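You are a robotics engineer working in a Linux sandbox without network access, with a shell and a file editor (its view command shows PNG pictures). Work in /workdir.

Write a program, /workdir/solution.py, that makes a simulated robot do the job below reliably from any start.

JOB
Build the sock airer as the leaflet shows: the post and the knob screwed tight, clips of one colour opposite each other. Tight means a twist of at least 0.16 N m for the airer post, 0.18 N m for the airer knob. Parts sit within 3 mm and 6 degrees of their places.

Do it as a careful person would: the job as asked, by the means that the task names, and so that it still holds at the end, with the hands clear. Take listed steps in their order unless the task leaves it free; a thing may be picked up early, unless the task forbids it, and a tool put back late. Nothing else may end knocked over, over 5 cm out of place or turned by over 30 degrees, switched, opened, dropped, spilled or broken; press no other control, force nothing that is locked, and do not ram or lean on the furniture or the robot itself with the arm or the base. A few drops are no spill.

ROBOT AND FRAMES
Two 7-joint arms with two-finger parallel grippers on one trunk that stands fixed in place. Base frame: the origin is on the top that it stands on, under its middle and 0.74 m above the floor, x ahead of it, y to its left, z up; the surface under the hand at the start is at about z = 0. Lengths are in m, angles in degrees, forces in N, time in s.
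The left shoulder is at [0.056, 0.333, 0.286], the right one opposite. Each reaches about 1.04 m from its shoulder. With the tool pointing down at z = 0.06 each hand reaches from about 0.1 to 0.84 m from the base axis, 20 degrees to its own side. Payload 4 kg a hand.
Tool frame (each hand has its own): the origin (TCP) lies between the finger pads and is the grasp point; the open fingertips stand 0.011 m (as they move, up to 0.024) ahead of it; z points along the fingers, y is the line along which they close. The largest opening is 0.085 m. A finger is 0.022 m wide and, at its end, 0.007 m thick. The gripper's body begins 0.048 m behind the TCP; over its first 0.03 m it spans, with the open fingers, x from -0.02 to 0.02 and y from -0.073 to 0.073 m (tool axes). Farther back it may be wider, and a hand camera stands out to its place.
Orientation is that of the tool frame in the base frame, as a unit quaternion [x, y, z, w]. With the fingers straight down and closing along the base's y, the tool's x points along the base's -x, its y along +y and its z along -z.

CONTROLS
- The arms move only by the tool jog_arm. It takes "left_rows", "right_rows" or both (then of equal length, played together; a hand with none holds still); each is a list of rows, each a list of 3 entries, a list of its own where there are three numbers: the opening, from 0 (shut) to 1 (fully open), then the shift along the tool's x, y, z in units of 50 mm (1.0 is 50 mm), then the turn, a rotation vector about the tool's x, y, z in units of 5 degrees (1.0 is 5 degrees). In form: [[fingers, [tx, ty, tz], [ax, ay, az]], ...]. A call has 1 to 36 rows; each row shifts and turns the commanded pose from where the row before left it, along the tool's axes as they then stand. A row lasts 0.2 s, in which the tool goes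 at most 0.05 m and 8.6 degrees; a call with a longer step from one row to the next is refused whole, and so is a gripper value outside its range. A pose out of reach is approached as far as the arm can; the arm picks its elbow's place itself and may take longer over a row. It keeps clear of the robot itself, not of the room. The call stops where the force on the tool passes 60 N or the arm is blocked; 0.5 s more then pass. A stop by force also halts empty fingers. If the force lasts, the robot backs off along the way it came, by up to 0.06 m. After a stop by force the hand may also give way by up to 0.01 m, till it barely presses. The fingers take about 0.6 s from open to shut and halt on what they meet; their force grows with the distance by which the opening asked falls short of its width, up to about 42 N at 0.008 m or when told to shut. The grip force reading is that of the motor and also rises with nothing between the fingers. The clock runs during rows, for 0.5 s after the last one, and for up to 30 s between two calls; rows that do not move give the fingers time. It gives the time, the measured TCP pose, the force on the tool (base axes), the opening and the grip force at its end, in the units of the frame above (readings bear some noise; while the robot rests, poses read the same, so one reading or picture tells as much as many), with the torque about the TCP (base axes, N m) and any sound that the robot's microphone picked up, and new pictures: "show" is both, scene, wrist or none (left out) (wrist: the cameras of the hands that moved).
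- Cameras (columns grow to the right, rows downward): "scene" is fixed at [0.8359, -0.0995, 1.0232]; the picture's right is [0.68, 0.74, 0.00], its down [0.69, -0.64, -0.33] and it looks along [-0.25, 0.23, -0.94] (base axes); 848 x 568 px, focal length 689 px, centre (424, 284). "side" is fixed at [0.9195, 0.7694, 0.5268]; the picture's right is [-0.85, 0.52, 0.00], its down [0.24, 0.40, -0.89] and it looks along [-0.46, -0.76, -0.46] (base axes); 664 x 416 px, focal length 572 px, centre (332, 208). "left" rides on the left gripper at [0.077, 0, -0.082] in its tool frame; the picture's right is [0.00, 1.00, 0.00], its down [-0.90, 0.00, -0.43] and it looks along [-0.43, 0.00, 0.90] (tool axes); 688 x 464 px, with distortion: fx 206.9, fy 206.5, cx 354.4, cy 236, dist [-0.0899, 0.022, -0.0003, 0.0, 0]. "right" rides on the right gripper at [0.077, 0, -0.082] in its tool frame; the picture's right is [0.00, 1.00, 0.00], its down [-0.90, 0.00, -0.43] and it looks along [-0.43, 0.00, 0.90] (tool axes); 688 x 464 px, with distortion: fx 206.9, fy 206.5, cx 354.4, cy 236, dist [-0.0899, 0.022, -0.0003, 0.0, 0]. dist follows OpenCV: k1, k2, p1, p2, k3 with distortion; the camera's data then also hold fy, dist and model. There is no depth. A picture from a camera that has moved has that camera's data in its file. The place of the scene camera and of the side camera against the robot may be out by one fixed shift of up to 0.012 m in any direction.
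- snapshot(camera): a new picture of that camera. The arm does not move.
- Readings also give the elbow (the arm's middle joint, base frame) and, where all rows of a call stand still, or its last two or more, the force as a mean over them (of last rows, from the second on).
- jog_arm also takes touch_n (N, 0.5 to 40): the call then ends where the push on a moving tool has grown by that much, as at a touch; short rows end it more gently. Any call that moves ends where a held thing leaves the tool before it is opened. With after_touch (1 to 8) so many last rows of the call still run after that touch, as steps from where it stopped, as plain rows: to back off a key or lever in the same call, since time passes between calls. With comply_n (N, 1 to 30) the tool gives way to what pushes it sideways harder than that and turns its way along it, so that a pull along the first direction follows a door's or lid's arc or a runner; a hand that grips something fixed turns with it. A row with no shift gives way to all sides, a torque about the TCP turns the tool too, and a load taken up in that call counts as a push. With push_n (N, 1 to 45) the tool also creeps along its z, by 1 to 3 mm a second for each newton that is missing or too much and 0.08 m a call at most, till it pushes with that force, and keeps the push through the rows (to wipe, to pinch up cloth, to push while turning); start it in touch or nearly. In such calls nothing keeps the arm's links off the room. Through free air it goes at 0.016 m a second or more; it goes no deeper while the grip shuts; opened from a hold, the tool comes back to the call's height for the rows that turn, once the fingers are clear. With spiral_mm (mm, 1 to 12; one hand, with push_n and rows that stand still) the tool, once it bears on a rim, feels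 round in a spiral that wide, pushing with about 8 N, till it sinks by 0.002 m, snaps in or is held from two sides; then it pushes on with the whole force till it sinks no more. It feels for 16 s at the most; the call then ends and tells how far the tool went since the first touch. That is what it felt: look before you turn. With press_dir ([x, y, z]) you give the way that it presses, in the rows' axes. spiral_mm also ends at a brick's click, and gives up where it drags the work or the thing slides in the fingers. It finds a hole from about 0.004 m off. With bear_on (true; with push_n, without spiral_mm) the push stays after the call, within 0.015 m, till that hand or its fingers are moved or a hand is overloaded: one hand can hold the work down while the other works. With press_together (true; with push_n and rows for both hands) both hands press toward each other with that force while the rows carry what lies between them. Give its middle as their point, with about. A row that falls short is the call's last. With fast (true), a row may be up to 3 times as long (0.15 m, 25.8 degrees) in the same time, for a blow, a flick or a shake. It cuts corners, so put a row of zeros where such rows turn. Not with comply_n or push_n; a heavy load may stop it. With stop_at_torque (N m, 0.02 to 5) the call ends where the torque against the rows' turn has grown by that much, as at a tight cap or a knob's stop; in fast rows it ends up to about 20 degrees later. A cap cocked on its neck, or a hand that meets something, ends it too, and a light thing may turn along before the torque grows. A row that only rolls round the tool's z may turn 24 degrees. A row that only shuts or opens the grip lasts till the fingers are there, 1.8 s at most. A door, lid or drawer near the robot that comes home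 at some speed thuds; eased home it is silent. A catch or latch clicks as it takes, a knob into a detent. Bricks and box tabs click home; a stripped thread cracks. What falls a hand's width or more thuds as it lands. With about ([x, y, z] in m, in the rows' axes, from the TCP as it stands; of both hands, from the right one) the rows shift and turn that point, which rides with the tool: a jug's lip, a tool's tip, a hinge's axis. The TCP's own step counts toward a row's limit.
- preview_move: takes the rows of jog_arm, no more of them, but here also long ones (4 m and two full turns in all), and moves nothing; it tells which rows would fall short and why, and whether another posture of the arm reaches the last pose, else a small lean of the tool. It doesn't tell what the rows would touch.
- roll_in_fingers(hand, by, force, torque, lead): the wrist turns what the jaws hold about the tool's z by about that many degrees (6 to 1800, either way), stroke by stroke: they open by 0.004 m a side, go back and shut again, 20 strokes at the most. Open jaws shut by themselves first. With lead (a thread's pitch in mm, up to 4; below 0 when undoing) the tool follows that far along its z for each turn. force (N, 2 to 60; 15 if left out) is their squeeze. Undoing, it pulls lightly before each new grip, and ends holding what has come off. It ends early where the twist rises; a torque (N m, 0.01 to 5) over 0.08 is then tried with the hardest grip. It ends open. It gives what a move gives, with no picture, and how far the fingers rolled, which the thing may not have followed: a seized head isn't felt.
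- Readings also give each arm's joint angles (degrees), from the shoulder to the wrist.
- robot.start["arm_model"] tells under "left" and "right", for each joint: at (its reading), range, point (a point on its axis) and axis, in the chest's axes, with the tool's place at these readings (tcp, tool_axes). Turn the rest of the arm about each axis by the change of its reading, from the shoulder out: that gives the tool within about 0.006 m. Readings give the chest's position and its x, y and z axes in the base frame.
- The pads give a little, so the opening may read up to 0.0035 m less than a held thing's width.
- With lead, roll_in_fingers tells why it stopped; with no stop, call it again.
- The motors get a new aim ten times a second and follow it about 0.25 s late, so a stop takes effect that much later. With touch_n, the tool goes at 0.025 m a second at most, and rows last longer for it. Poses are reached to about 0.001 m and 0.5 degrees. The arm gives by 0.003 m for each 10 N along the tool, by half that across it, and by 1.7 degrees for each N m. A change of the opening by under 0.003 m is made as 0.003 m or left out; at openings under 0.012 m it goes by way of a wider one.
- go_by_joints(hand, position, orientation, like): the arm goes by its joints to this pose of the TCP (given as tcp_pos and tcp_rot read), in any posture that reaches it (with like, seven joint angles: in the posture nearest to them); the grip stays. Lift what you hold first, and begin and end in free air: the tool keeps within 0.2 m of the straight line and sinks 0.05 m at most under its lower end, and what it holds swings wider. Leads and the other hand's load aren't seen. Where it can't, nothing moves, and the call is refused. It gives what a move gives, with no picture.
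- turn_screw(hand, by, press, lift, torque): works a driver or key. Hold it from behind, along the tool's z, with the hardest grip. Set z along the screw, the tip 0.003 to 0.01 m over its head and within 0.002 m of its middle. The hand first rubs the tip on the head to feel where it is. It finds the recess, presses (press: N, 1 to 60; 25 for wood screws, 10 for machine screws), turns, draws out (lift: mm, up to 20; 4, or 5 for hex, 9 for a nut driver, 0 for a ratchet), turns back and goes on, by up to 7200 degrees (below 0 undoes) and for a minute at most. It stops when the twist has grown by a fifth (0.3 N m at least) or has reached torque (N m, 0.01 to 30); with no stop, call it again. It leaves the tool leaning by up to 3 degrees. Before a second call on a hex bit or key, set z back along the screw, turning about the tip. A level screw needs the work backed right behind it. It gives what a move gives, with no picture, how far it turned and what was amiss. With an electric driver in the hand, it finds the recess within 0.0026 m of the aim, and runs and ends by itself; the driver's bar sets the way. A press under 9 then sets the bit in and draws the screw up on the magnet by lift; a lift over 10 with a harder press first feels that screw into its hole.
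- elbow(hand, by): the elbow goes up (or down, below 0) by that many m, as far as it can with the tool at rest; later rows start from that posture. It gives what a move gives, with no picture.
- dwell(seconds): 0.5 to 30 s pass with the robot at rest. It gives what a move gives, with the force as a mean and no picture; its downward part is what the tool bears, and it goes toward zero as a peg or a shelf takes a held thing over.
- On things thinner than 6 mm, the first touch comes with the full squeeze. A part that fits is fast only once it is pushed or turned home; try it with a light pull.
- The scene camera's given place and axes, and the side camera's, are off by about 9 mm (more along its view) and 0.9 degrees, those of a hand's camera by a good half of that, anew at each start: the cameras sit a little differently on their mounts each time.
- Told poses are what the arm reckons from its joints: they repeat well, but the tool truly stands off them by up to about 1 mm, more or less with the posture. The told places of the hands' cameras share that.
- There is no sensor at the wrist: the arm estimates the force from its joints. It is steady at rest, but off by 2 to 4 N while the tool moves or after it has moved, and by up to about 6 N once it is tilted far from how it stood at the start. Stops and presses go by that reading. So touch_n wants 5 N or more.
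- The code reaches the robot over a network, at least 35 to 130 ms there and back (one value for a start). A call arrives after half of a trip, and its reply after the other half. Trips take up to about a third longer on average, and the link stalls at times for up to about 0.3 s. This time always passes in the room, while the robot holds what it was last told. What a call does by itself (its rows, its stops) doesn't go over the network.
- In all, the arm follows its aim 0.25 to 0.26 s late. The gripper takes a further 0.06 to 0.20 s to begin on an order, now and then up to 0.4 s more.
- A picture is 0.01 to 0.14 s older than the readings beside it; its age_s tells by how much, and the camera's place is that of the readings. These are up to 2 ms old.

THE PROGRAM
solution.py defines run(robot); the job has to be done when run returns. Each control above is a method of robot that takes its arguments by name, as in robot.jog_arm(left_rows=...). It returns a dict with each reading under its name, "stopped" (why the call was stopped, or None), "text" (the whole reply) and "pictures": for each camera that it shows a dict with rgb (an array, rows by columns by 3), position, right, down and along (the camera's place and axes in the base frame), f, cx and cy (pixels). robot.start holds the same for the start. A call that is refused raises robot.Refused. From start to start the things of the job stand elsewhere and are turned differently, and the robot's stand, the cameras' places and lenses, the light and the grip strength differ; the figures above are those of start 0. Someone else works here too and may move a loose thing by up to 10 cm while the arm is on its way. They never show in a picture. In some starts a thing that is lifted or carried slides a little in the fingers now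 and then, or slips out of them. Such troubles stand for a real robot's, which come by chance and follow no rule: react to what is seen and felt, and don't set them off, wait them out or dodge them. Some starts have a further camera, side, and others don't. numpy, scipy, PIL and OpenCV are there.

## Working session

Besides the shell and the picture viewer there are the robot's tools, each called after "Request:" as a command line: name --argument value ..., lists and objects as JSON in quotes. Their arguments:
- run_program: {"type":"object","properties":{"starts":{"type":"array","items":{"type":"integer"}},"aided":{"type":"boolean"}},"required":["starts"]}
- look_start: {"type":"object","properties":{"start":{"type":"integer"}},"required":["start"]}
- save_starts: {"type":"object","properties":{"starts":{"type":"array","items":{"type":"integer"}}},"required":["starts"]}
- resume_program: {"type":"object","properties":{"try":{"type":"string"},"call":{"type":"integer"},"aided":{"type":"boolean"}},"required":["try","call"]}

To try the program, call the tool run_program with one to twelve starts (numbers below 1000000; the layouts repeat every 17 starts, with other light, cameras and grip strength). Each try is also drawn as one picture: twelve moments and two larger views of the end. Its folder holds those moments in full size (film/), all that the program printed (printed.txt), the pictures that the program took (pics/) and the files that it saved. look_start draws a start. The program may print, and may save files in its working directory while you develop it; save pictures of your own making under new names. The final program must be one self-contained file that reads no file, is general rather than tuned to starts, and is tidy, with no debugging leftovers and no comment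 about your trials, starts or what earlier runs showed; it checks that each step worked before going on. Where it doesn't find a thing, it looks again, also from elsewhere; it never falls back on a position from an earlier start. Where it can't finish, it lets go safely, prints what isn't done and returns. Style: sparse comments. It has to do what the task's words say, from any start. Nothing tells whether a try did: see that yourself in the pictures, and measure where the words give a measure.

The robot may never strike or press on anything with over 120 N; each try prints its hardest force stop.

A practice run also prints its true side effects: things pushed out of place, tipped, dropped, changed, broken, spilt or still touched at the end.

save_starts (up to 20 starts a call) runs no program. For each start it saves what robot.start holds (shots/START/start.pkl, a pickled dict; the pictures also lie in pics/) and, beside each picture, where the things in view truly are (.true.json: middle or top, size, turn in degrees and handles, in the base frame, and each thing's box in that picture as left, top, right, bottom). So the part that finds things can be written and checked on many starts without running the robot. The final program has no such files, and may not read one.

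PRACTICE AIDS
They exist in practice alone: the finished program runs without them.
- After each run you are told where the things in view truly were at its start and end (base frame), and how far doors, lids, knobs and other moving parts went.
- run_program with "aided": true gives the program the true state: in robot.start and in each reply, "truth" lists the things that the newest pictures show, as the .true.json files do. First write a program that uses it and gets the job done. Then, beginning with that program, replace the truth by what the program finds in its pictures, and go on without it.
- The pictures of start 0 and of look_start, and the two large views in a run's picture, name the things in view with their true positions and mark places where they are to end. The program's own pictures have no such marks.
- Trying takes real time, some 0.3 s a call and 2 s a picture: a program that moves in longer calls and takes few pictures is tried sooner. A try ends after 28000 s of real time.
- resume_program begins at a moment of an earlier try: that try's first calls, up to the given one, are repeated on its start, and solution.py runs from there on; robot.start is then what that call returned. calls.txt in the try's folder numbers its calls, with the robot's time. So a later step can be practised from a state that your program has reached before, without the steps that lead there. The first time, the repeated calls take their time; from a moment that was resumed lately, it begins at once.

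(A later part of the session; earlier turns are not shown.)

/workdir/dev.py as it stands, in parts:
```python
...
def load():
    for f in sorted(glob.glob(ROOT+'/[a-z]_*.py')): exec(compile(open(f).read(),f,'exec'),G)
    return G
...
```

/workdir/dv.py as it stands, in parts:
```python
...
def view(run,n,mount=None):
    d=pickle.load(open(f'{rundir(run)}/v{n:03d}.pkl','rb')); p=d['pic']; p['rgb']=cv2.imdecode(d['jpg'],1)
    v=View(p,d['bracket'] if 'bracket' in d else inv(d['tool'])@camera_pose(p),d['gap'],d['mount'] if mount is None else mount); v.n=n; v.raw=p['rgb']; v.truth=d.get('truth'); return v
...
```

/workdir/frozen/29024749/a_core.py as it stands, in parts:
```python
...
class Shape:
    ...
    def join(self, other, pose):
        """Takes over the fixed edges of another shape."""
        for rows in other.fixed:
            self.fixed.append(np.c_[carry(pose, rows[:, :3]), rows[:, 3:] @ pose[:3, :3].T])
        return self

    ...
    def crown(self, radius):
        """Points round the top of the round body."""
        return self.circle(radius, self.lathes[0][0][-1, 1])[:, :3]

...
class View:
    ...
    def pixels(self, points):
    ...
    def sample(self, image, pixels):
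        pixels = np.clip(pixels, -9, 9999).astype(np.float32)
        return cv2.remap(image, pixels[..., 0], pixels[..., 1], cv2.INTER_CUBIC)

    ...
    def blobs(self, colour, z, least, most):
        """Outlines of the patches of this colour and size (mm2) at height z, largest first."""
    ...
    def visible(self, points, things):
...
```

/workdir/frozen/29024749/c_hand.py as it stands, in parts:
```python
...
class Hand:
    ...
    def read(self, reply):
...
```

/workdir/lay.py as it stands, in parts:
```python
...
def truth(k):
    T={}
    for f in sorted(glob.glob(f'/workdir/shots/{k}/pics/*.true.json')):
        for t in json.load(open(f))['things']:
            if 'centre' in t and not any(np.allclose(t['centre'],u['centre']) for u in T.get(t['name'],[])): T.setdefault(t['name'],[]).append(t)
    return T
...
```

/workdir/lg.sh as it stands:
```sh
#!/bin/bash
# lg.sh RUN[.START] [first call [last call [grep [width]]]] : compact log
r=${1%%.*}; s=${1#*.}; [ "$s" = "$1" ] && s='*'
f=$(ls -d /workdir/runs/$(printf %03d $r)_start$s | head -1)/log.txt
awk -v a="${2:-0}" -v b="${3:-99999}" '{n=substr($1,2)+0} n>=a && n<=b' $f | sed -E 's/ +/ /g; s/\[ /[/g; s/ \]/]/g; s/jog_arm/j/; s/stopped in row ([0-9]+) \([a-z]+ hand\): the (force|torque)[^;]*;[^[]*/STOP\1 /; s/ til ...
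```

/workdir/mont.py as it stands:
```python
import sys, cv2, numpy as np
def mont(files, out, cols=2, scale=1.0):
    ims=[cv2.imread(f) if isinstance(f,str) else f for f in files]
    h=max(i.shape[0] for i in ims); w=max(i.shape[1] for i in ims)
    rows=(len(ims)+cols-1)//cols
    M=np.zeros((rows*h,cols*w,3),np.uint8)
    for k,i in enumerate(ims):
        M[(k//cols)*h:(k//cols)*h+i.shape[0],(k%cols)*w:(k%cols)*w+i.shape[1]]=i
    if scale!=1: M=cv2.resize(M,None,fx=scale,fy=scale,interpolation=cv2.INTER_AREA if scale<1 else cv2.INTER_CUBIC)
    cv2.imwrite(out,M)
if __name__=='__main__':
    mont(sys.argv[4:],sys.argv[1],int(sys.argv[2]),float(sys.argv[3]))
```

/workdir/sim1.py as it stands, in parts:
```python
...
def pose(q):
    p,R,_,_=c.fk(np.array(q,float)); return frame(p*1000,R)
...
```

View /workdir/view/a.png

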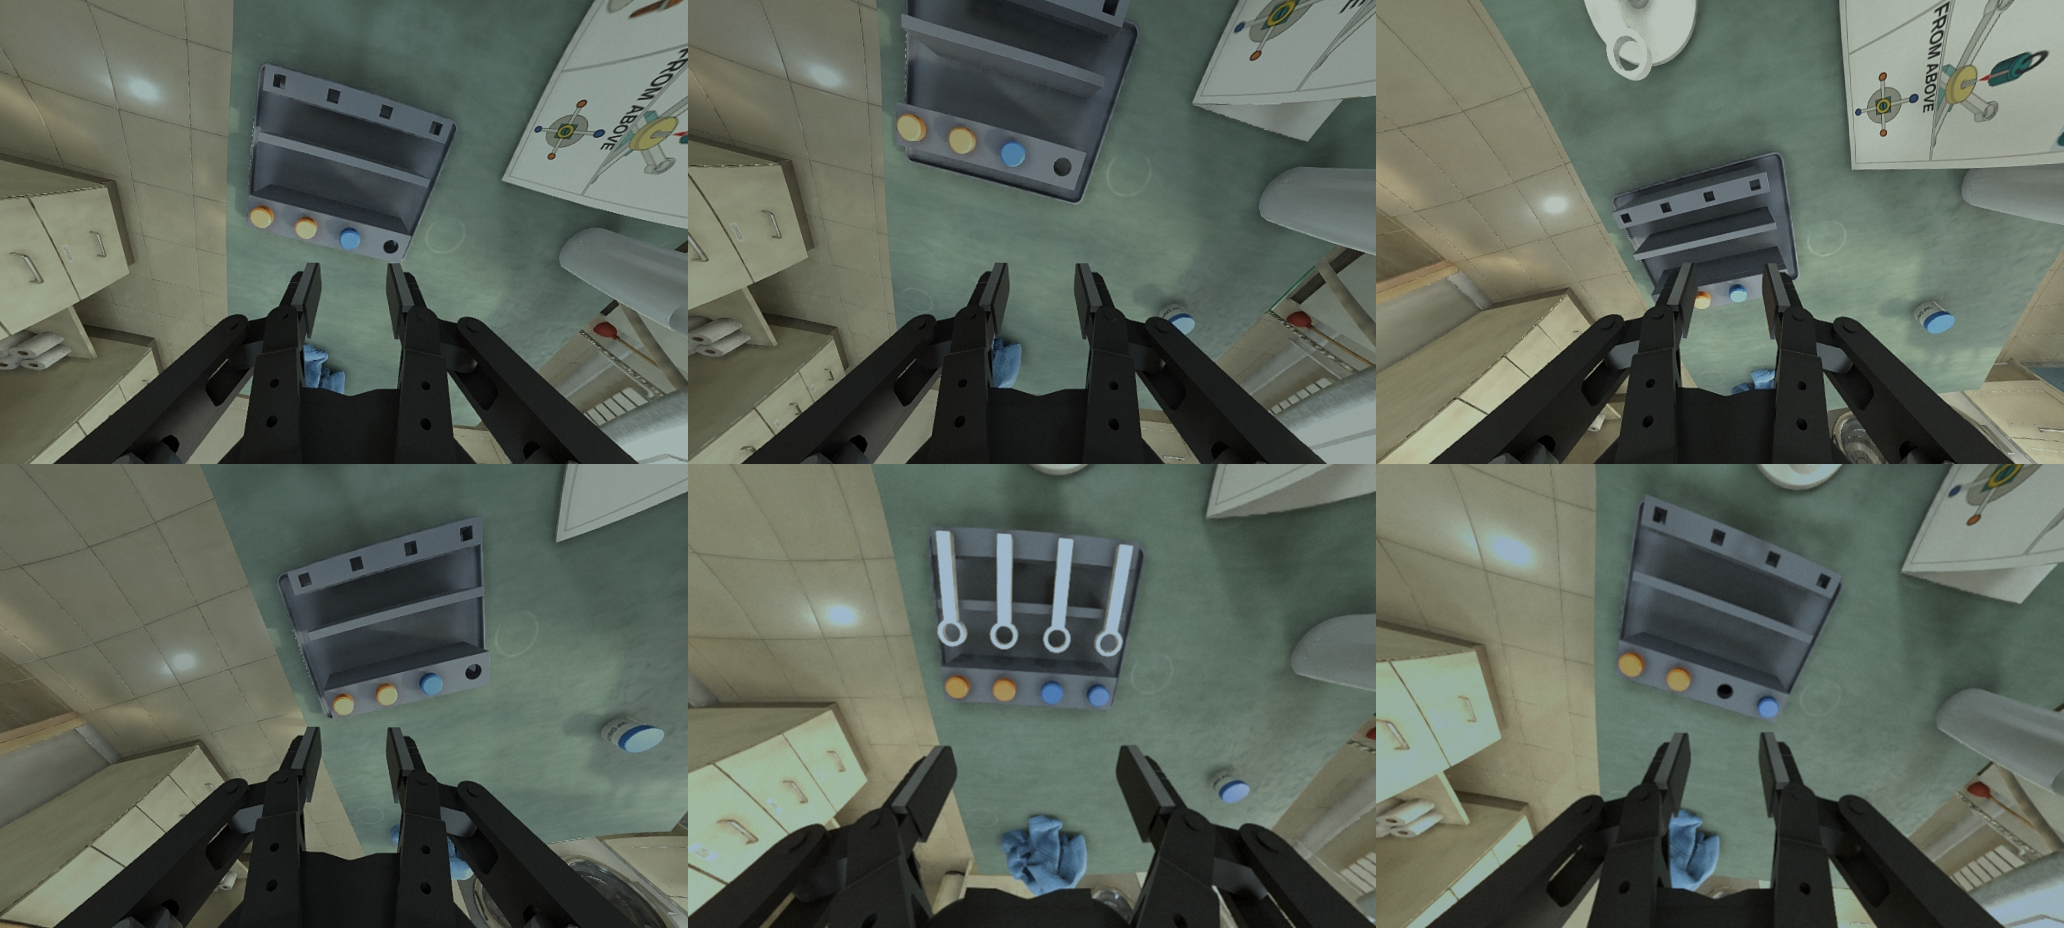

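```bash
cd /workdir && cat > t_22.py <<'E'
from dv import *
import sys
for run,n in (('34.22',91),('34.22',92),('34.22',93),('34.22',94),('34.34',33),('34.34',114),('34.34',115),('34.34',116),('34.34',117),('34.34',118)):
    v=view(run,n); t=v.truth['things'] if isinstance(v.truth,dict) else v.truth
    print(run,n)
    for x in t:
        if 'clip' in x['name'] or ('arm' in x['name'] and n==33):
            c=np.array(x['centre'])*1000; c[2]=86 if 'clip' in x['name'] else 84
            if c[1]<200: continue
            P=c+np.array([(a,b,0) for a in(-4,0,4) for b in (-4,0,4)])
            px=v.pixels(P)[None]; raw=v.sample(v.raw.astype(np.float32),px); rgb=v.sample(v.rgb,px)
            print('  ',x['name'],c,np.median(raw[0],0),np.median(cv2.cvtColor(rgb,cv2.COLOR_RGB2HSV)[0],0))
    print([ (b.mean(0),cv2.contourArea(b.astype(np.float32))) for b in v.blobs('orange',86,50,1e9)])
E
python3 t_22.py
```

```text
34.22 91
   orange sock clip [608. 385.  86.] [246.52 224.37 170.17] [ 58.39   0.27 160.38]
   blue sock clip [496. 385.  86.] [138.32 197.3  254.93] [205.23   0.49 175.95]
   orange sock clip [552. 385.  86.] [246.44 235.78 191.61] [ 71.29   0.21 167.08]
[(array([603.89, 373.53]), 103.5), (array([552.41, 373.02]), 79.875)]
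34.22 92
   orange sock clip [608. 385.  86.] [252.87 232.14 177.38] [ 59.13   0.26 150.78]
   blue sock clip [496. 385.  86.] [127.43 193.43 254.51] [205.01   0.52 159.87]
   orange sock clip [552. 385.  86.] [252.89 228.97 170.83] [ 55.66   0.29 150.52]
[(array([595.67, 380.28]), 59.625)]
34.22 93
   orange sock clip [608. 385.  86.] [42.41 43.36 42.74] [125.85   0.07  33.1 ]
   blue sock clip [496. 385.  86.] [198.95 244.89 254.8 ] [176.92   0.23 186.96]
   orange sock clip [552. 385.  86.] [254.43 253.11 207.9 ] [ 72.05   0.21 193.23]
[(array([546.89, 371.14]), 155.25)]
34.22 94
   orange sock clip [608. 385.  86.] [254.87 249.54 200.2 ] [ 77.29   0.23 158.07]
   blue sock clip [496. 385.  86.] [152.04 212.42 254.27] [199.22   0.43 156.32]
   orange sock clip [552. 385.  86.] [254.54 244.78 189.68] [ 70.46   0.25 155.05]
[(array([555.59, 373.2 ]), 78.75), (array([606.47, 372.91]), 75.375)]
34.34 33
   airer arm [599. 263.  84.] [255.  255.  254.8] [206.62   0.21 203.36]
   orange sock clip [607. 364.  86.] [254.55 188.94  97.71] [ 42.82   0.51 159.86]
   airer arm [543. 267.  84.] [254.99 254.96 254.26] [206.6    0.21 202.93]
   blue sock clip [495. 372.  86.] [121.54 168.94 223.32] [212.99   0.57 178.24]
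   airer arm [488. 271.  84.] [255.02 255.   254.26] [206.57   0.21 202.93]
   orange sock clip [551. 368.  86.] [255.   191.76 105.74] [ 43.04   0.47 160.14]
   airer arm [432. 275.  84.] [255.   254.97 254.19] [206.49   0.21 202.87]
   blue sock clip [439. 376.  86.] [146.03 178.26 221.86] [213.81   0.48 177.07]
   airer arm tray [518. 310.  84.] [79.1  75.87 70.94] [196.75   0.12  56.61]
[(array([604.76, 362.  ]), 491.625), (array([551.04, 365.38]), 403.875)]
34.34 114
   orange sock clip [607. 364.  86.] [253.42 199.28 106.01] [ 48.1    0.47 152.05]
   orange sock clip [551. 368.  86.] [254.72 204.56 116.74] [ 49.23   0.42 152.83]
   blue sock clip [439. 376.  86.] [163.88 198.79 243.78] [213.24   0.47 186.01]
[(array([603.12, 355.5 ]), 138.375), (array([550.62, 358.88]), 121.5)]
34.34 115
   orange sock clip [607. 364.  86.] [254.37 224.32 138.63] [ 62.01   0.32 140.49]
   orange sock clip [551. 368.  86.] [253.8  209.19 117.49] [ 52.59   0.42 138.33]
   blue sock clip [439. 376.  86.] [121.61 183.44 248.03] [212.17   0.61 170.73]
[(array([594.58, 365.12]), 121.5)]
34.34 116
   orange sock clip [607. 364.  86.] [52.17 49.91 39.54] [132.35   0.09  36.09]
   orange sock clip [551. 368.  86.] [254.86 202.95 125.63] [ 45.87   0.38 161.33]
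   blue sock clip [439. 376.  86.] [126.41 120.29 105.33] [166.36   0.09  86.98]
[(array([544.72, 356.97]), 193.5)]
34.34 117
   orange sock clip [607. 364.  86.] [255.   195.42 107.87] [ 44.92   0.46 155.48]
   orange sock clip [551. 368.  86.] [254.65 192.12 104.49] [ 44.16   0.47 155.26]
   blue sock clip [439. 376.  86.] [193.1  213.78 242.16] [212.02   0.37 188.04]
[(array([553.91, 363.86]), 229.5), (array([608.66, 357.81]), 162.0)]
34.34 118
   orange sock clip [607. 364.  86.] [254.27 203.86 105.68] [ 49.51   0.47 151.11]
   orange sock clip [551. 368.  86.] [254.39 205.21 114.45] [ 49.58   0.43 151.19]
   blue sock clip [439. 376.  86.] [153.06 192.09 241.99] [213.52   0.5  182.23]
[(array([601.46, 355.59]), 137.25), (array([549.58, 358.96]), 122.625)]
```

```bash
cd /workdir && for d in runs/03[234]_start*; do echo "== $d $(grep -m1 -E "jog_arm r 2 .*w -?[0-9]\.[0-9] " $d/log.txt | cut -c1-0)"; awk '/STEP (12|13|14|15) /{f=1} /hanging clip 1/{f=0} f' $d/log.txt | grep -E 'NOTE (skews|twist)' | sed -E 's/ +/ /g; s/\[ /[/g; s/^\[[^]]*\] NOTE //' | cut -c1-90 | tr '\n' '|'; echo; done | paste - - | sed 's/runs\///' | cut -c1-420
```

```text
== 032_start18 	skews [-0.2 0.01 -0.16 -0.48] [463.58 -36.99] -15.69|skews [-0.12 -0.1 -0.23 -0.82] [463.48 -36.8 ] -15.68|skews [-0.03 0.04 -0.06 -0.88] [463.46 -37.01] -15.84|skews [-0.12 0.04 -0.25 -0.81] [463.68 -37.05] -15.77|skews [-0.01 -0.02 -0.14 -0.82] [463.44 -36.95] -15.81|skews [-0.09 -0.03 -0.27 -0.83] [463.18 -36.97] -15.77|skews [-0.13 0. -0.14 -0.84] [463.38 -37.14] -15.76|
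== 032_start19 	skews [-0.05 -0.63 -0.49 -0.35] [459.97 -13.64] -19.75|skews [0.17 -0.23 -0.23 -0.12] [460.25 -13.9 ] -20.03|skews [0.08 -0.31 -0.27 -0.22] [460.17 -13.75] -19.96|skews [0.19 -0.27 -0.15 -0.12] [460.18 -13.83] -20.01|skews [0.18 -0.2 -0.13 -0.1 ] [460.02 -13.68] -20.05|skews [0.24 -0.19 -0.14 -0.05] [460.11 -13.57] -20.12|skews [0.23 -0.16 -0.1 -0.09] [460.12 -13.79] -20.09|
== 032_start20 	skews [-0.05 -0.46 -0.37 0.38] [466.86 -15.32] 7.16|skews [0.37 -0.43 -0.57 0.52] [466.61 -15.33] 7.09|
== 032_start21 	skews [0. -0.11 -1.48 -0.27] [529.46 16.03] 6.92|skews [-0.02 -0.09 -1.33 0.42] [529.38 15.86] 6.92|skews [0.08 0.05 -1.24 0.51] [529.48 15.73] 6.81|skews [-0.04 -0.07 -1.32 0.45] [529.64 15.87] 6.90|skews [-0.02 -0.08 -1.38 0.4 ] [529.32 15.8 ] 6.93|skews [-0. -0.07 -1.41 0.44] [529.54 15.89] 6.92|skews [-0.11 -0.12 -1.48 0.28] [529.29 15.95] 7.00|
== 032_start25 	skews [0.06 -0.5 -0.66 -2.19] [479.45 -2.89] 12.10|skews [0.05 -0.6 -0.55 -1.71] [479.7 -3.1] 12.68|skews [0.26 -0.37 -0.71 -1.46] [479.62 -2.71] 12.69|skews [0.31 -0.42 -0.57 -1.22] [479.63 -2.91] 12.61|skews [0.31 -0.43 -0.54 -1.22] [479.66 -3.08] 12.60|skews [0.29 -0.37 -0.57 -1.29] [479.6 -3.14] 12.59|skews [0.54 -0.33 -0.53 -1.22] [479.5 -3.02] 12.55|skews [0.33 -0.42 -0.64 -1.28] [479.69 -2.95] 
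== 032_start28 	
== 032_start30 	skews [-0.17 -0.15 -0.11 -0.3 ] [522.05 -94.64] -17.84|skews [1. -0.04 -0.28 -0.28] [522.14 -94.66] -17.85|skews [0.88 -0.02 -0.28 -0.22] [521.85 -94.79] -17.86|skews [0.89 -0.02 -0.29 -0.25] [521.94 -94.87] -17.83|skews [0.89 -0.05 -0.3 -0.31] [522.03 -94.69] -17.84|skews [0.91 -0.03 -0.26 -0.3 ] [522.02 -94.69] -17.85|skews [0.95 -0.04 -0.24 -0.17] [522.07 -94.58] -17.87|
== 032_start32 	skews [-0.21 -0.27 -0.21 -0.33] [440.8 116.07] 13.99|skews [-0.03 -0.98 -0.37 -0.12] [440.82 116.17] 13.86|skews [-0.15 -0.99 -0.46 -0.16] [441.1 116.3] 13.96|skews [-0.15 -0.91 -0.42 -0.07] [441.16 116.14] 13.92|skews [-0.09 -0.92 -0.41 -0.13] [441.09 116.15] 13.92|skews [-0.13 -0.95 -0.42 -0.13] [441.06 116.16] 13.95|skews [-0.14 -0.89 -0.41 -0.1 ] [441.23 116.26] 13.90|
== 033_start22 	skews [-5.41 -5.25 -3.29 -4.91] [514.77 8.76] -4.07|skews [-4.06 -3.78 -3.16 -4.49] [514.66 8.76] -0.44|skews [-3.26 -3.39 -3.05 -4.02] [514.81 8.79] 2.72|skews [-2.41 -3.16 -2.97 -3.87] [514.83 8.71] 6.10|skews [-2.05 -2.74 -3.04 -3.92] [514.8 8.63] 9.46|skews [-1.6 -2.46 -2.97 -3.5 ] [514.69 8.81] 12.14|skews [-1.72 -2.3 -3.04 -3.57] [514.69 8.8 ] 15.16|skews [-1.68 -2.01 -2.94 -3.53] [514.3 8.61] 1
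== 033_start23 	skews [-0.82 -0.24 0.32 -0.32] [508.66 60.32] -9.87|skews [-0.92 0.06 0.79 0.19] [508.68 60.34] -9.85|
== 033_start24 	
== 033_start26 	skews [-2.36 -1.94 -0.3 -2.29] [496.93 -7.98] 6.54|skews [-2.35 -1.96 -0.3 -2.26] [497.03 -8.14] 8.29|skews [-2.21 -1.77 -0.21 -2.26] [496.96 -7.94] 10.29|skews [-2.44 -1.42 -0.45 -2.14] [497.28 -7.9 ] 10.42|skews [-2.22 -1.38 -0.42 -2.1 ] [497.18 -7.88] 12.36|skews [-2.23 -1.41 -0.35 -2.21] [497.07 -7.98] 14.54|
== 033_start27 	skews [-0.24 -0.43 -0.11 0.15] [507. 30.54] -2.48|skews [-0.5 -0.41 0.21 0.17] [506.68 30.45] -2.31|
== 033_start29 	skews [0.04 -0.37 -0.22 -0.4 ] [487.3 67.38] -6.69|skews [0.13 -0.39 -0.26 -0.49] [487.37 66.91] -6.72|
== 033_start31 	
== 033_start33 	skews [-0.16 -0.64 -0.3 -0.46] [490.21 70.7 ] 8.54|skews [-0.11 -0.5 -0.12 -0.34] [490.07 70.79] 8.43|
== 033_start34 	
== 033_start37 	
== 033_start45 	
== 033_start47 	skews [-0.15 -0.4 -0.2 -0.36] [530.26 -96.22] -13.98|skews [-0.19 -0.29 -0.19 -0.29] [530.49 -96.15] -14.00|skews [-0.09 -0.25 -0.16 -0.26] [530.21 -96.07] -14.06|skews [-0.03 -0.23 -0.15 -0.18] [530.24 -95.89] -14.05|skews [-0.15 -0.33 -0.22 -0.33] [530.18 -95.94] -13.98|skews [-0.26 -0.33 -0.21 -0.24] [530.04 -95.87] -14.00|skews [-0.02 -0.23 -0.13 -0.26] [530.13 -95.82] -14.08|
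== 034_start22 	skews [0.09 0.45 0.11 -0.1 ] [516.94 7.9 ] 5.78|twist 24.93 -0.05 -0.07 True|skews [-0.19 0.32 -0.12 -0.26] [516.7 7.23] 4.60|
== 034_start24 	skews [-0.09 -0.36 0.13 0.32] [485.95 14.19] 12.05|twist 45.24 0.47 0.03 False|skews [-0.13 -0.72 -2.71 -0.76] [484.92 13.29] 5.80|
== 034_start26 	skews [1.18 1.38 -0.59 -2.77] [496.78 -7.08] 10.38|skews [1.2 1.41 -0.57 -2.74] [496.9 -7.18] 12.01|skews [1.25 1.46 -0.54 -2.67] [496.85 -7.15] 13.42|skews [1.33 1.5 -0.43 -2.56] [497.02 -7.23] 14.60|twist 44.99 0.62 0.04 False|skews [1.16 1.39 -0.59 -2.73] [498.04 -7.12] 3.10|
== 034_start28 	
== 034_start31 	skews [-0. -0.31 0.12 -0.14] [474.67 -120.06] 2.09|twist 44.85 0.09 -0.30 False|skews [-0.1 -0.22 0.21 -0.02] [474.54 -118.2 ] -26.95|
== 034_start34 	skews [-0.04 -0.31 0.54 -1.83] [485.92 71.91] 14.09|skews [-0.15 -0.39 0.55 -1.82] [486.74 71.23] 15.82|twist 21.80 0.29 -0.01 True|skews [-0.13 -0.59 0.54 -1.93] [487.8 71.61] -1.52|
== 034_start35 	skews [0.82 0.09 -5.8 -1.81] [462.91 -36.69] 5.27|skews [0.67 0.2 -3.82 -2.7 ] [463. -36.62] 8.47|skews [0.65 0.12 -2.9 -2.44] [462.76 -36.57] 10.66|skews [0.66 0.16 -1.38 -1.15] [462.94 -36.67] 11.68|twist 45.01 0.12 -0.07 False|twist 36.68 0.21 0.05 True|skews [-1.49 -1.66 -5.26 -5.08] [465.68 -35.64] -11.58|
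== 034_start36 	
== 034_start37 	skews [-0.03 -0.21 -0.05 -0.17] [471.29 -13.88] 4.38|twist 43.11 0.03 -0.10 True|skews [-0.15 -0.31 -0.17 -0.26] [471.67 -14.94] -10.22|
== 034_start38 	skews [0.34 -0.08 -0.14 -0.09] [526.55 12.28] 10.15|twist 44.77 0.54 -0.08 False|skews [0.27 -0.24 -0.22 -0.15] [527.1 9.89] -8.24|
== 034_start41 	skews [0.18 -0.26 0.23 -0.17] [488.68 15.88] 13.46|twist 44.89 0.26 -0.05 False|skews [-0.01 -0.48 -0.03 -0.45] [489.89 12.84] -9.21|
== 034_start45 	skews [-1.76 -0.03 -0.26 -0.34] [509.21 -30.79] 10.18|skews [-0.79 -0.08 -0.46 -0.55] [509.21 -30.84] 10.41|twist 45.36 0.02 -0.25 False|skews [-0.4 -0.1 -0.4 -0.44] [512.44 -31.91] -15.02|cut: invalid decreasing range
Try 'cut --help' for more information.
cut: invalid decreasing range
Try 'cut --help' for more information.
cut: invalid decreasing range
Try 'cut --help' for more information.
cut: invalid decreasing range
Try 'cut --help' for more information.
cut: invalid decreasing range
Try 'cut --help' for more information.
cut: invalid decreasing range
Try 'cut --help' for more information.
cut: invalid decreasing range
Try 'cut --help' for more information.
cut: invalid decreasing range
Try 'cut --help' for more information.
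cut: invalid decreasing range
Try 'cut --help' for more information.
cut: invalid decreasing range
Try 'cut --help' for more information.
cut: invalid decreasing range
Try 'cut --help' for more information.
cut: invalid decreasing range
Try 'cut --help' for more information.
cut: invalid decreasing range
Try 'cut --help' for more information.
cut: invalid decreasing range
Try 'cut --help' for more information.
cut: invalid decreasing range
Try 'cut --help' for more information.
cut: invalid decreasing range
Try 'cut --help' for more information.
cut: invalid decreasing range
Try 'cut --help' for more information.
cut: invalid decreasing range
Try 'cut --help' for more information.
cut: invalid decreasing range
Try 'cut --help' for more information.
cut: invalid decreasing range
Try 'cut --help' for more information.
cut: invalid decreasing range
Try 'cut --help' for more information.
cut: invalid decreasing range
Try 'cut --help' for more information.
cut: invalid decreasing range
Try 'cut --help' for more information.
cut: invalid decreasing range
Try 'cut --help' for more information.
cut: invalid decreasing range
Try 'cut --help' for more information.
cut: invalid decreasing range
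Try 'cut --help' for more information.
cut: invalid decreasing range
Try 'cut --help' for more information.
cut: invalid decreasing range
Try 'cut --help' for more information.
cut: invalid decreasing range
Try 'cut --help' for more information.
cut: invalid decreasing range
Try 'cut --help' for more information.
cut: invalid decreasing range
Try 'cut --help' for more information.
cut: invalid decreasing range
Try 'cut --help' for more information.
```

```bash
cd /workdir && cat yaws.py; grep -n "STEP 1[1-6]" runs/034_start35/log.txt; ./lg.sh 34.35 395 500 '(roll|j r .*\{|NOTE|STEP)' 200
```

```text
# yaws.py RUN.START first last : true yaw of the built parts per view
import sys,pickle,glob,numpy as np
r,_,s=sys.argv[1].partition('.'); d=glob.glob(f'/workdir/runs/{int(r):03d}_start{s or "*"}')[0]; last=None
for n in range(int(sys.argv[2]),int(sys.argv[3])+1):
    try: t=pickle.load(open(f'{d}/v{n:03d}.pkl','rb')).get('truth') or []
    except FileNotFoundError: break
    T={x['name']:x for x in t if 'centre' in x}; hub=T.get('airer hub',{}).get('yaw',0)
    line=' '.join(f"{k.split()[-1]} {T[k]['yaw']:.0f} z{T[k]['centre'][2]*1000:.0f}" for k in('airer foot','airer post','airer hub','lock disc','airer knob') if k in T)+' arms '+str([(round((x['yaw']-hub+45)%90-45),round(x['centre'][2]*1000)) for x in t if x['name']=='airer arm' and 'centre' in x and x['centre'][2]>.1])
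    if line!=last: print(n,line)
    last=line
436:[361 t659 p71] STEP 11 setting the knob
490:[408 t745 p79] STEP 12 screwing the knob down
503:[421 t851 p80] STEP 13 lining up the arms
581:[482 t943 p84] STEP 14 tightening the knob
600:[500 t981 p86] STEP 15 finding the eyes
613:[506 t991 p87] STEP 16 hanging clip 1
[395 t719 p78] NOTE depth -0.12 [0. -0.51] 0.47
[408 t745 p79] NOTE sits -0.41 0.28 0.85
[408 t745 p79] STEP 12 screwing the knob down
[416 t756 p80] j r 10 {'touch_n': 7} [462.5 -37. 187.3] F [-1.2, 0.1, 1.7] Tz 0.09 w 43.10 q [28 32 -12 86 7 62 -5] 
[418 t822 p80] roll_in_fingers r 0 {'by': 1440, 'force': 20, 'torque': 0.12, 'lead': 1.5} [462.3 -36.9 183.8] F [0.1, -1.6, 0.7] Tz 0.01 w 44.80 q [63 37 45 88 -28 67 -175] 
[419 t848 p80] roll_in_fingers r 0 {'by': 1440, 'force': 20, 'torque': 0.12, 'lead': 1.5} [462.1 -36.5 183.4] F [-1.3, 1.2, 1.0] Tz -0.14 w 44.80 q [49 32 22 88 -14 62 -103] the twist at the wrist ros
[421 t851 p80] STEP 13 lining up the arms
[425 t854 p81] NOTE skews [0.82 0.09 -5.8 -1.81] [462.91 -36.69] 5.27
[429 t862 p81] j r 10 {'touch_n': 7} [401.2 -44.1 163.7] F [0.5, -0.4, 2.1] Tz 0.09 w 34.70 q [42 27 3 99 -2 54 -33] 
[437 t876 p81] j r 10 {'touch_n': 7} [469.8 -100. 164.5] F [0.2, -0.2, 1.2] Tz 0.08 w 34.70 q [20 31 -14 94 9 56 58] 
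[444 t883 p82] NOTE skews [0.67 0.2 -3.82 -2.7] [463. -36.62] 8.47
[448 t892 p82] j r 10 {'touch_n': 7} [399.6 -46.4 165.] F [-1.1, -0.8, 1.5] Tz 0.08 w 34.70 q [40 27 1 100 -1 54 -30] 
[456 t905 p82] j r 10 {'touch_n': 7} [472.7 -99.6 164.8] F [0.3, -0.2, 0.6] Tz 0.07 w 34.70 q [19 31 -15 94 9 56 61] 
[463 t913 p83] NOTE skews [0.65 0.12 -2.9 -2.44] [462.76 -36.57] 10.66
[467 t922 p83] j r 10 {'touch_n': 7} [400. -48.2 164.6] F [-1.8, 0.0, 1.5] Tz 0.03 w 34.70 q [39 27 0 100 0 53 -28] 
[475 t936 p83] j r 10 {'touch_n': 7} [474.7 -99.4 164.1] F [0.0, -1.0, 1.3] Tz 0.09 w 34.70 q [18 32 -16 93 10 57 63] 
[482 t943 p84] NOTE skews [0.66 0.16 -1.38 -1.15] [462.94 -36.67] 11.68
[482 t943 p84] STEP 14 tightening the knob
[489 t954 p85] j r 10 {'touch_n': 7} [463.9 -36.9 205.4] F [-0.8, -1.2, 0.9] Tz 0.06 w 20.70 q [22 33 -23 84 14 66 81] 
[491 t963 p85] j r 30 {'stop_at_torque': 0.55} [465.4 -36.9 205.7] F [1.7, -0.5, 0.3] Tz 0.12 w 3.90 q [28 32 -13 84 7 65 42] 
[492 t964 p85] NOTE twist 45.01 0.12 -0.07 False
[493 t966 p85] j r 6 {'push_n': 20, 'bear_on': True} [465.2 -35.9 201.8] F [-3.5, -3.2, 19.1] Tz 0.00 w 20.70 q [28 32 -12 84 7 64 42] 
[494 t968 p85] j r 4 {'push_n': 20, 'bear_on': True} [465.6 -35.4 202.2] F [-2.5, -1.1, 19.6] Tz 0.17 w 3.90 q [28 32 -12 84 7 65 42] 
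[495 t976 p85] j r 30 {'stop_at_torque': 0.55, 'push_n': 20, 'bear_on': True} [465.6 -35.6 202.1] F [-0.4, -1.1, 2.3] Tz 0.21 w 4.50 q [34 31 -4 84 2 64 9] STOP26 
[496 t977 p85] NOTE twist 36.68 0.21 0.05 True
[500 t981 p86] STEP 15 finding the eyes
```

```bash
cd /workdir && for r in 33.22 33.26 34.22 34.24 34.26 34.31 34.34 34.35 34.38 34.41 34.45; do d=runs/0${r%%.*}_start${r#*.}; a=$(grep "screwing the knob down" $d/log.txt | sed -E 's/.* p([0-9]+)\].*/\1/'); b=$(grep "hanging clip 1" $d/log.txt | sed -E 's/.* p([0-9]+)\].*/\1/'); echo "== $r $a $b  grip: $(grep -c 'roll_in' $d/log.txt)"; python3 yaws.py $r $((a+1)) $((b)) | sed 's/ z[0-9]*//;s/ z[0-9]*//;s/ z[0-9]*//' | awk 'NR<=2{print} {l=$0} END{if(NR>2)print l}'; done
```

```text
== 33.22    grip: 4
== 33.26  80  grip: 4
1 foot -103 post -18 hub -162 disc -104 z9 knob 90 z23 arms []
12 foot -103 post -70 hub -162 disc -104 z9 knob 90 z23 arms []
80 foot -103 post -66 hub -170 disc -124 z153 knob 103 z177 arms [(0, 134), (-2, 134), (-1, 134), (-2, 134)]
== 34.22 77 82  grip: 4
78 foot 154 post -61 hub -175 disc 139 z154 knob 102 z181 arms [(0, 132), (0, 132), (0, 132), (0, 132)]
79 foot 155 post -60 hub -174 disc 136 z153 knob 106 z177 arms [(0, 134), (0, 134), (0, 134), (0, 134)]
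81 foot 155 post -61 hub -175 disc 135 z153 knob 82 z177 arms [(-1, 134), (-1, 134), (-1, 134), (0, 134)]
== 34.24 77 82  grip: 4
78 foot 60 post 131 hub 102 disc 83 z154 knob -82 z181 arms [(0, 132), (0, 132), (0, 132), (0, 132)]
79 foot 60 post 131 hub 102 disc 80 z153 knob -76 z177 arms [(0, 134), (0, 134), (0, 134), (0, 134)]
81 foot 54 post 125 hub 96 disc 72 z153 knob -113 z177 arms [(-1, 134), (-3, 134), (-1, 134), (-1, 134)]
== 34.26 77 85  grip: 4
78 foot -103 post -70 hub -170 disc -113 z154 knob 124 z181 arms [(0, 132), (0, 132), (0, 132), (0, 132)]
79 foot -103 post -69 hub -170 disc -123 z153 knob 128 z177 arms [(-2, 134), (0, 134), (2, 134), (2, 134)]
84 foot -110 post -76 hub -177 disc -130 z153 knob 95 z177 arms [(-2, 134), (0, 134), (2, 134), (1, 134)]
== 34.31 77 82  grip: 4
78 foot 176 post -62 hub 92 disc 10 z154 knob -58 z181 arms [(0, 132), (0, 132), (0, 132), (0, 132)]
79 foot 176 post -62 hub 92 disc 3 z153 knob -61 z177 arms [(0, 134), (0, 134), (0, 134), (0, 134)]
81 foot 147 post -91 hub 63 disc -27 z153 knob -103 z177 arms [(0, 134), (0, 134), (0, 134), (0, 134)]
== 34.34 99 106  grip: 4
100 foot 154 post -56 hub -75 disc 105 z154 knob 128 z181 arms [(0, 132), (0, 132), (0, 132), (0, 132)]
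101 foot 154 post -57 hub -76 disc 98 z153 knob 129 z177 arms [(0, 134), (-2, 134), (1, 134), (0, 134)]
105 foot 143 post -73 hub -92 disc 82 z153 knob 112 z177 arms [(0, 134), (-1, 134), (1, 134), (0, 134)]
== 34.35 79 87  grip: 4
80 foot -162 post -81 hub 100 disc 57 z154 knob -82 z181 arms [(0, 132), (0, 132), (0, 132), (0, 132)]
81 foot -162 post -82 hub 95 disc 49 z153 knob -60 z177 arms [(-6, 134), (-1, 134), (0, 134), (1, 134)]
86 foot -172 post -92 hub 78 disc 31 z153 knob -131 z177 arms [(-5, 134), (-5, 134), (-1, 134), (-2, 134)]
== 34.38 74 79  grip: 4
75 foot 92 post -61 hub 10 disc 133 z154 knob 114 z181 arms [(0, 132), (0, 132), (0, 132), (0, 132)]
76 foot 92 post -61 hub 10 disc 126 z153 knob 118 z177 arms [(0, 134), (0, 134), (0, 134), (0, 134)]
78 foot 74 post -80 hub -9 disc 107 z153 knob 76 z177 arms [(0, 134), (0, 134), (0, 134), (1, 134)]
== 34.41 75 80  grip: 4
76 foot 64 post 129 hub 103 disc 81 z154 knob -81 z181 arms [(0, 132), (0, 132), (0, 132), (0, 132)]
77 foot 64 post 130 hub 103 disc 75 z153 knob -77 z177 arms [(0, 134), (1, 134), (0, 134), (1, 134)]
79 foot 41 post 107 hub 80 disc 51 z153 knob -119 z177 arms [(0, 134), (1, 134), (0, 134), (1, 134)]
== 34.45 77 83  grip: 4
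78 foot -12 post -62 hub 11 disc 83 z154 knob 129 z181 arms [(0, 132), (0, 132), (0, 132), (0, 132)]
79 foot -12 post -62 hub 10 disc 72 z153 knob 132 z177 arms [(0, 134), (0, 134), (0, 134), (-2, 134)]
82 foot -37 post -87 hub -15 disc 46 z153 knob 89 z177 arms [(0, 134), (0, 134), (0, 134), (-1, 134)]
```

```bash
cd /workdir && cat > t_thread.py <<'E'
import sys,pickle,glob,re,numpy as np
def wrap(a,p=360): return (a+p/2)%p-p/2
for d in sorted(sum([glob.glob(f'runs/{a}_start*') for a in sys.argv[1:]],[])):
    log=open(d+'/log.txt').read()
    st={m[2]:int(m[1]) for m in re.finditer(r' p(\d+)\] STEP \d+ (.*)',log)}
    def T(n):
        try: t=pickle.load(open(f'{d}/v{n:03d}.pkl','rb')).get('truth') or []
        except FileNotFoundError: return {}
        return {x['name'].split()[-1]:x['yaw'] for x in t if 'centre' in x and 'yaw' in x}
    def rel(n,a,b):
        t=T(n); return t[a]-t[b] if a in t and b in t else np.nan
    out=d[5:]
    if 'setting the hub' in st:
        p0=rel(st['screwing the post down']+1,'post','foot')
        out+=' post past %4.0f %4.0f'%tuple(-wrap(rel(n,'post','foot')-p0,180) for n in(st['tightening the post']+1,st['setting the hub']))
    if 'hanging clip 1' in st:
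        n0=st['screwing the knob down']+1; k0=rel(n0,'knob','post'); ns=range(n0+1,st['hanging clip 1']+1)
        out+=' | end post %4.0f knob past '%-wrap(rel(ns[-1],'post','foot')-p0,180)+' '.join('%.0f'%-wrap(rel(n,'knob','post')-k0,180) for n in ns)
    print(out,' | ',' ; '.join(re.findall(r'NOTE twist (.*)',log)))
E
python3 t_thread.py 032 033 034; ls runs/034_start34 | grep -v '^v\|^ck'; cat runs/034_start34/printed.txt | tail -5
```

```text
calls.txt
film
film.png
fits.pkl
log.txt
pics
printed.txt
solution.py
[217 t382 p48] NOTE TROUBLE an arm is nowhere to be seen
[231 t396 p52] NOTE TROUBLE an arm is nowhere to be seen
[573 t986 p117] NOTE TROUBLE a orange clip is nowhere to be seen
[669 t1124 p137] NOTE TROUBLE a orange clip is nowhere to be seen
[719 t1197 p147]     jog_arm l 11  [451.Traceback (most recent call last):
  File "/workdir/t_thread.py", line 14, in <module>
    p0=rel(st['screwing the post down']+1,'post','foot')
           ~~^^^^^^^^^^^^^^^^^^^^^^^^^^
KeyError: 'screwing the post down'
```

```bash
cd /workdir && python3 t_thread.py 034; grep -h STEP runs/033_start26/log.txt | head -30 | cut -c1-60;  grep -h STEP runs/032_start18/log.txt | head -3
```

```text
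034_start22 post past  -17   -1 | end post   -0 knob past -3 -3 20 20  |  30.12 0.00 0.01 True ; 24.93 -0.05 -0.07 True
034_start24 post past  -15   -0 | end post   -0 knob past -6 -6 25 25  |  45.26 0.38 -0.04 False ; 45.24 0.47 0.03 False
034_start26 post past  -15   -0 | end post   -1 knob past -3 -3 -4 -4 -4 23 23  |  17.62 0.18 0.14 True ; 44.99 0.62 0.04 False
034_start28  |  
034_start31 post past  -15    1 | end post    2 knob past 3 3 16 16  |  20.08 -0.14 -0.15 True ; 44.85 0.09 -0.30 False
034_start34 post past  -15   -6 | end post   -0 knob past -2 -2 -3 -3 -1 -1  |  9.06 -0.22 -0.09 True ; 21.80 0.29 -0.01 True
034_start35 post past  -16   -2 | end post   -1 knob past -23 -23 -24 -24 -24 38 38  |  45.21 0.46 0.22 False ; 0.70 0.09 0.20 True ; 45.01 0.12 -0.07 False ; 36.68 0.21 0.05 True
034_start36 post past  -16   -0  |  20.30 0.30 0.29 True
034_start37 post past  -17   -1 | end post   -0 knob past -6 -6 22 22  |  44.67 0.40 0.13 False ; 43.11 0.03 -0.10 True
034_start38 post past  -16   -1 | end post   -0 knob past -4 -4 19 19  |  27.13 0.19 0.19 True ; 44.77 0.54 -0.08 False
034_start41 post past  -18   -1 | end post   -1 knob past -3 -3 16 16  |  24.19 0.20 0.16 True ; 44.89 0.26 -0.05 False
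034_start45 post past  -16    1 | end post    1 knob past -3 -3 -3 15 15  |  45.04 0.23 -0.05 False ; 45.36 0.02 -0.25 False
[0 t0 p0] STEP 0 finding the parts
[27 t34 p7] STEP 1 setting the post on the foot
[69 t101 p15] STEP 2 screwing the post tight
[104 t245 p18] STEP 3 setting the hub
[139 t299 p25] STEP 4 finding the hub again
[162 t329 p31] STEP 5 setting arm 1
[197 t377 p38] STEP 6 setting arm 2
[235 t428 p46] STEP 7 setting arm 3
[270 t482 p53] STEP 8 setting arm 4
[305 t538 p60] STEP 9 setting the lock disc
[341 t592 p67] STEP 10 setting the knob
[376 t641 p74] STEP 11 screwing the knob tight
[404 t774 p77] STEP 12 lining up the arms
[464 t864 p80] STEP 13 hanging clip 1
[501 t922 p87] STEP 14 hanging clip 2
[540 t982 p95] STEP 15 hanging clip 3
[576 t1040 p102] STEP 16 hanging clip 4
[612 t1098 p109] STEP 17 the last check
[0 t0 p0] STEP 0 finding the parts
[27 t33 p7] STEP 1 setting the post on the foot
[71 t100 p15] STEP 2 screwing the post tight
```

```bash
cd /workdir && cp -r src src_v4
cat > t_index.py <<'E'
# index of saved views with truth
import glob,pickle,numpy as np,re,sys
out=[]
for d in sorted(glob.glob('runs/03[2-9]_start*')+glob.glob('runs/0[4-9]?_start*')):
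    log=open(d+'/log.txt').read() if glob.glob(d+'/log.txt') else ''
    st=[(int(m[1]),m[2]) for m in re.finditer(r' p(\d+)\] STEP \d+ (.*)',log)]
    for f in sorted(glob.glob(d+'/v*.pkl')):
        v=pickle.load(open(f,'rb')); n=int(f[-7:-4])
        if not v.get('truth'): continue
        r,s=re.match(r'runs/0(\d+)_start(\d+)',d).groups()
        out.append(dict(run=f'{r}.{s}',n=n,side=v['side'],cam=1000*np.array(v['pic']['position']),gap=v['gap'],step=[b for a,b in st if a<n][-1],truth=[(x['name'],1000*np.array(x['centre']),x.get('yaw')) for x in v['truth'] if 'centre' in x]))
pickle.dump(out,open('index.pkl','wb')); print(len(out))
E
python3 t_index.py
cat > t_cols.py <<'E'
from dv import *
I=pickle.load(open('index.pkl','rb'))
rows=[]
for i in I:
    if i['side']=='left' and 'clip' in i['step']+'clip'*('last' in i['step']) and i['cam'][2]>295:
        v=view(i['run'],i['n']); gain=v.rgb.mean((0,1))/v.raw.mean((0,1))
        for name,c,_ in i['truth']:
            if 'clip' in name:
                P=CAP.crown(8.5)+(*c[:2],c[2]+39-78)
                if v.visible(P,[]).all() and norm(c[:2]-v.pose[:2,3])<200:
                    px=v.pixels(P)[None]; raw=np.median(v.sample(v.raw.astype(np.float32),px)[0],0)
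                    rows.append((name.split()[0],i['run'],i['n'],c[2]>100,raw,gain))
pickle.dump(rows,open('cols.pkl','wb')); print(len(rows))
E
time python3 t_cols.py
```

```text
3205
1108
real	0m30.738s
user	0m30.427s
sys	0m1.650s
```

```bash
cd /workdir && cat > t_cols2.py <<'E'
import pickle,numpy as np,cv2
np.set_printoptions(precision=2,suppress=True,linewidth=200)
R=pickle.load(open('cols.pkl','rb'))
for col in('orange','blue'):
  for up in(False,True):
    r=[x for x in R if x[0]==col and x[3]==up]
    raw=np.array([x[4] for x in r]); g=np.array([x[5] for x in r]); b=raw*g
    b=np.where(raw>248,b.max(1,keepdims=True),b)
    hsv=cv2.cvtColor(b[None].astype(np.float32),cv2.COLOR_RGB2HSV)[0]
    print(col,up,len(r)); 
    for k,a in (('H',hsv[:,0]),('S',hsv[:,1]),('V',hsv[:,2]),('R-B',b[:,0]-b[:,2]),('rawR-B',raw[:,0]-raw[:,2])): print('  ',k,np.percentile(a,[0,1,3,10,50,90,97,99,100]))
    w=np.argsort(np.abs(b[:,0]-b[:,2]))[:4]; print([(r[k][1],r[k][2],raw[k].round()) for k in w])
g=np.array([x[5] for x in R]); print(np.percentile(g,[0,5,50,95,100],axis=0), np.percentile(g[:,2]/g[:,0],[0,5,50,95,100]))
E
python3 t_cols2.py
```

```text
orange False 191
   H [28.64 28.9  29.31 29.89 32.72 60.   60.53 65.69 70.38]
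   S [0.21 0.22 0.22 0.26 0.57 0.69 0.71 0.72 0.72]
   V [138.88 139.59 150.54 152.23 191.52 218.82 223.72 226.56 227.39]
   R-B [ 30.67  32.39  35.16  39.34 111.22 147.81 155.02 158.14 159.84]
   rawR-B [ 54.32  55.86  59.39  71.46 147.96 177.54 182.74 185.44 189.64]
[('34.22', 91, array([248., 237., 189.], dtype=float32)), ('34.22', 95, array([242., 229., 184.], dtype=float32)), ('34.22', 110, array([244., 229., 182.], dtype=float32)), ('34.22', 102, array([235., 220., 174.], dtype=float32))]
orange True 326
   H [20.36 21.64 22.57 24.46 29.4  33.29 40.98 46.06 56.4 ]
   S [0.27 0.31 0.34 0.39 0.61 0.69 0.72 0.76 0.78]
   V [100.43 106.31 130.76 147.4  202.66 229.06 236.77 244.43 255.26]
   R-B [ 34.44  44.64  50.83  60.52 121.42 151.14 161.58 168.82 179.28]
   rawR-B [ 43.02  53.01  58.58  78.41 148.35 168.82 180.55 186.1  188.63]
[('34.35', 112, array([157., 126., 114.], dtype=float32)), ('32.18', 98, array([174., 121.,  97.], dtype=float32)), ('34.41', 105, array([146., 104.,  86.], dtype=float32)), ('34.37', 108, array([154., 115.,  97.], dtype=float32))]
blue False 119
   H [199.29 200.95 201.94 204.75 212.81 213.64 214.08 214.22 214.26]
   S [0.38 0.42 0.45 0.47 0.56 0.62 0.63 0.63 0.63]
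   V [154.63 157.   158.85 164.44 182.38 196.94 201.88 203.08 204.17]
   R-B [-122.07 -120.75 -120.17 -114.09 -101.89  -81.7   -73.68  -71.96  -67.72]
   rawR-B [-146.98 -146.39 -141.53 -128.9  -108.84  -89.25  -72.9   -69.25  -51.45]
[('34.22', 94, array([153., 213., 255.], dtype=float32)), ('34.22', 98, array([149., 208., 255.], dtype=float32)), ('34.34', 117, array([192., 213., 244.], dtype=float32)), ('34.22', 83, array([156., 211., 255.], dtype=float32))]
blue True 472
   H [209.41 211.91 212.36 212.88 214.14 215.91 216.79 217.86 219.19]
   S [0.27 0.29 0.32 0.37 0.56 0.64 0.65 0.65 0.65]
   V [ 79.9   89.69 113.05 134.25 187.1  213.18 220.54 229.03 235.05]
   R-B [-134.47 -132.48 -127.14 -120.49 -103.75  -54.1   -39.98  -38.22  -35.83]
   rawR-B [-148.96 -138.79 -132.83 -119.32  -93.44  -40.03  -26.38  -20.52   -4.18]
[('32.30', 100, array([ 93., 100., 120.], dtype=float32)), ('32.30', 99, array([103., 112., 134.], dtype=float32)), ('32.32', 89, array([103., 112., 134.], dtype=float32)), ('34.41', 98, array([101., 108., 125.], dtype=float32))]
[[0.54 0.63 0.61]
 [0.61 0.68 0.68]
 [0.87 0.94 0.95]
 [1.08 1.24 1.3 ]
 [1.29 1.58 1.76]] [0.97 1.   1.12 1.31 1.37]
```

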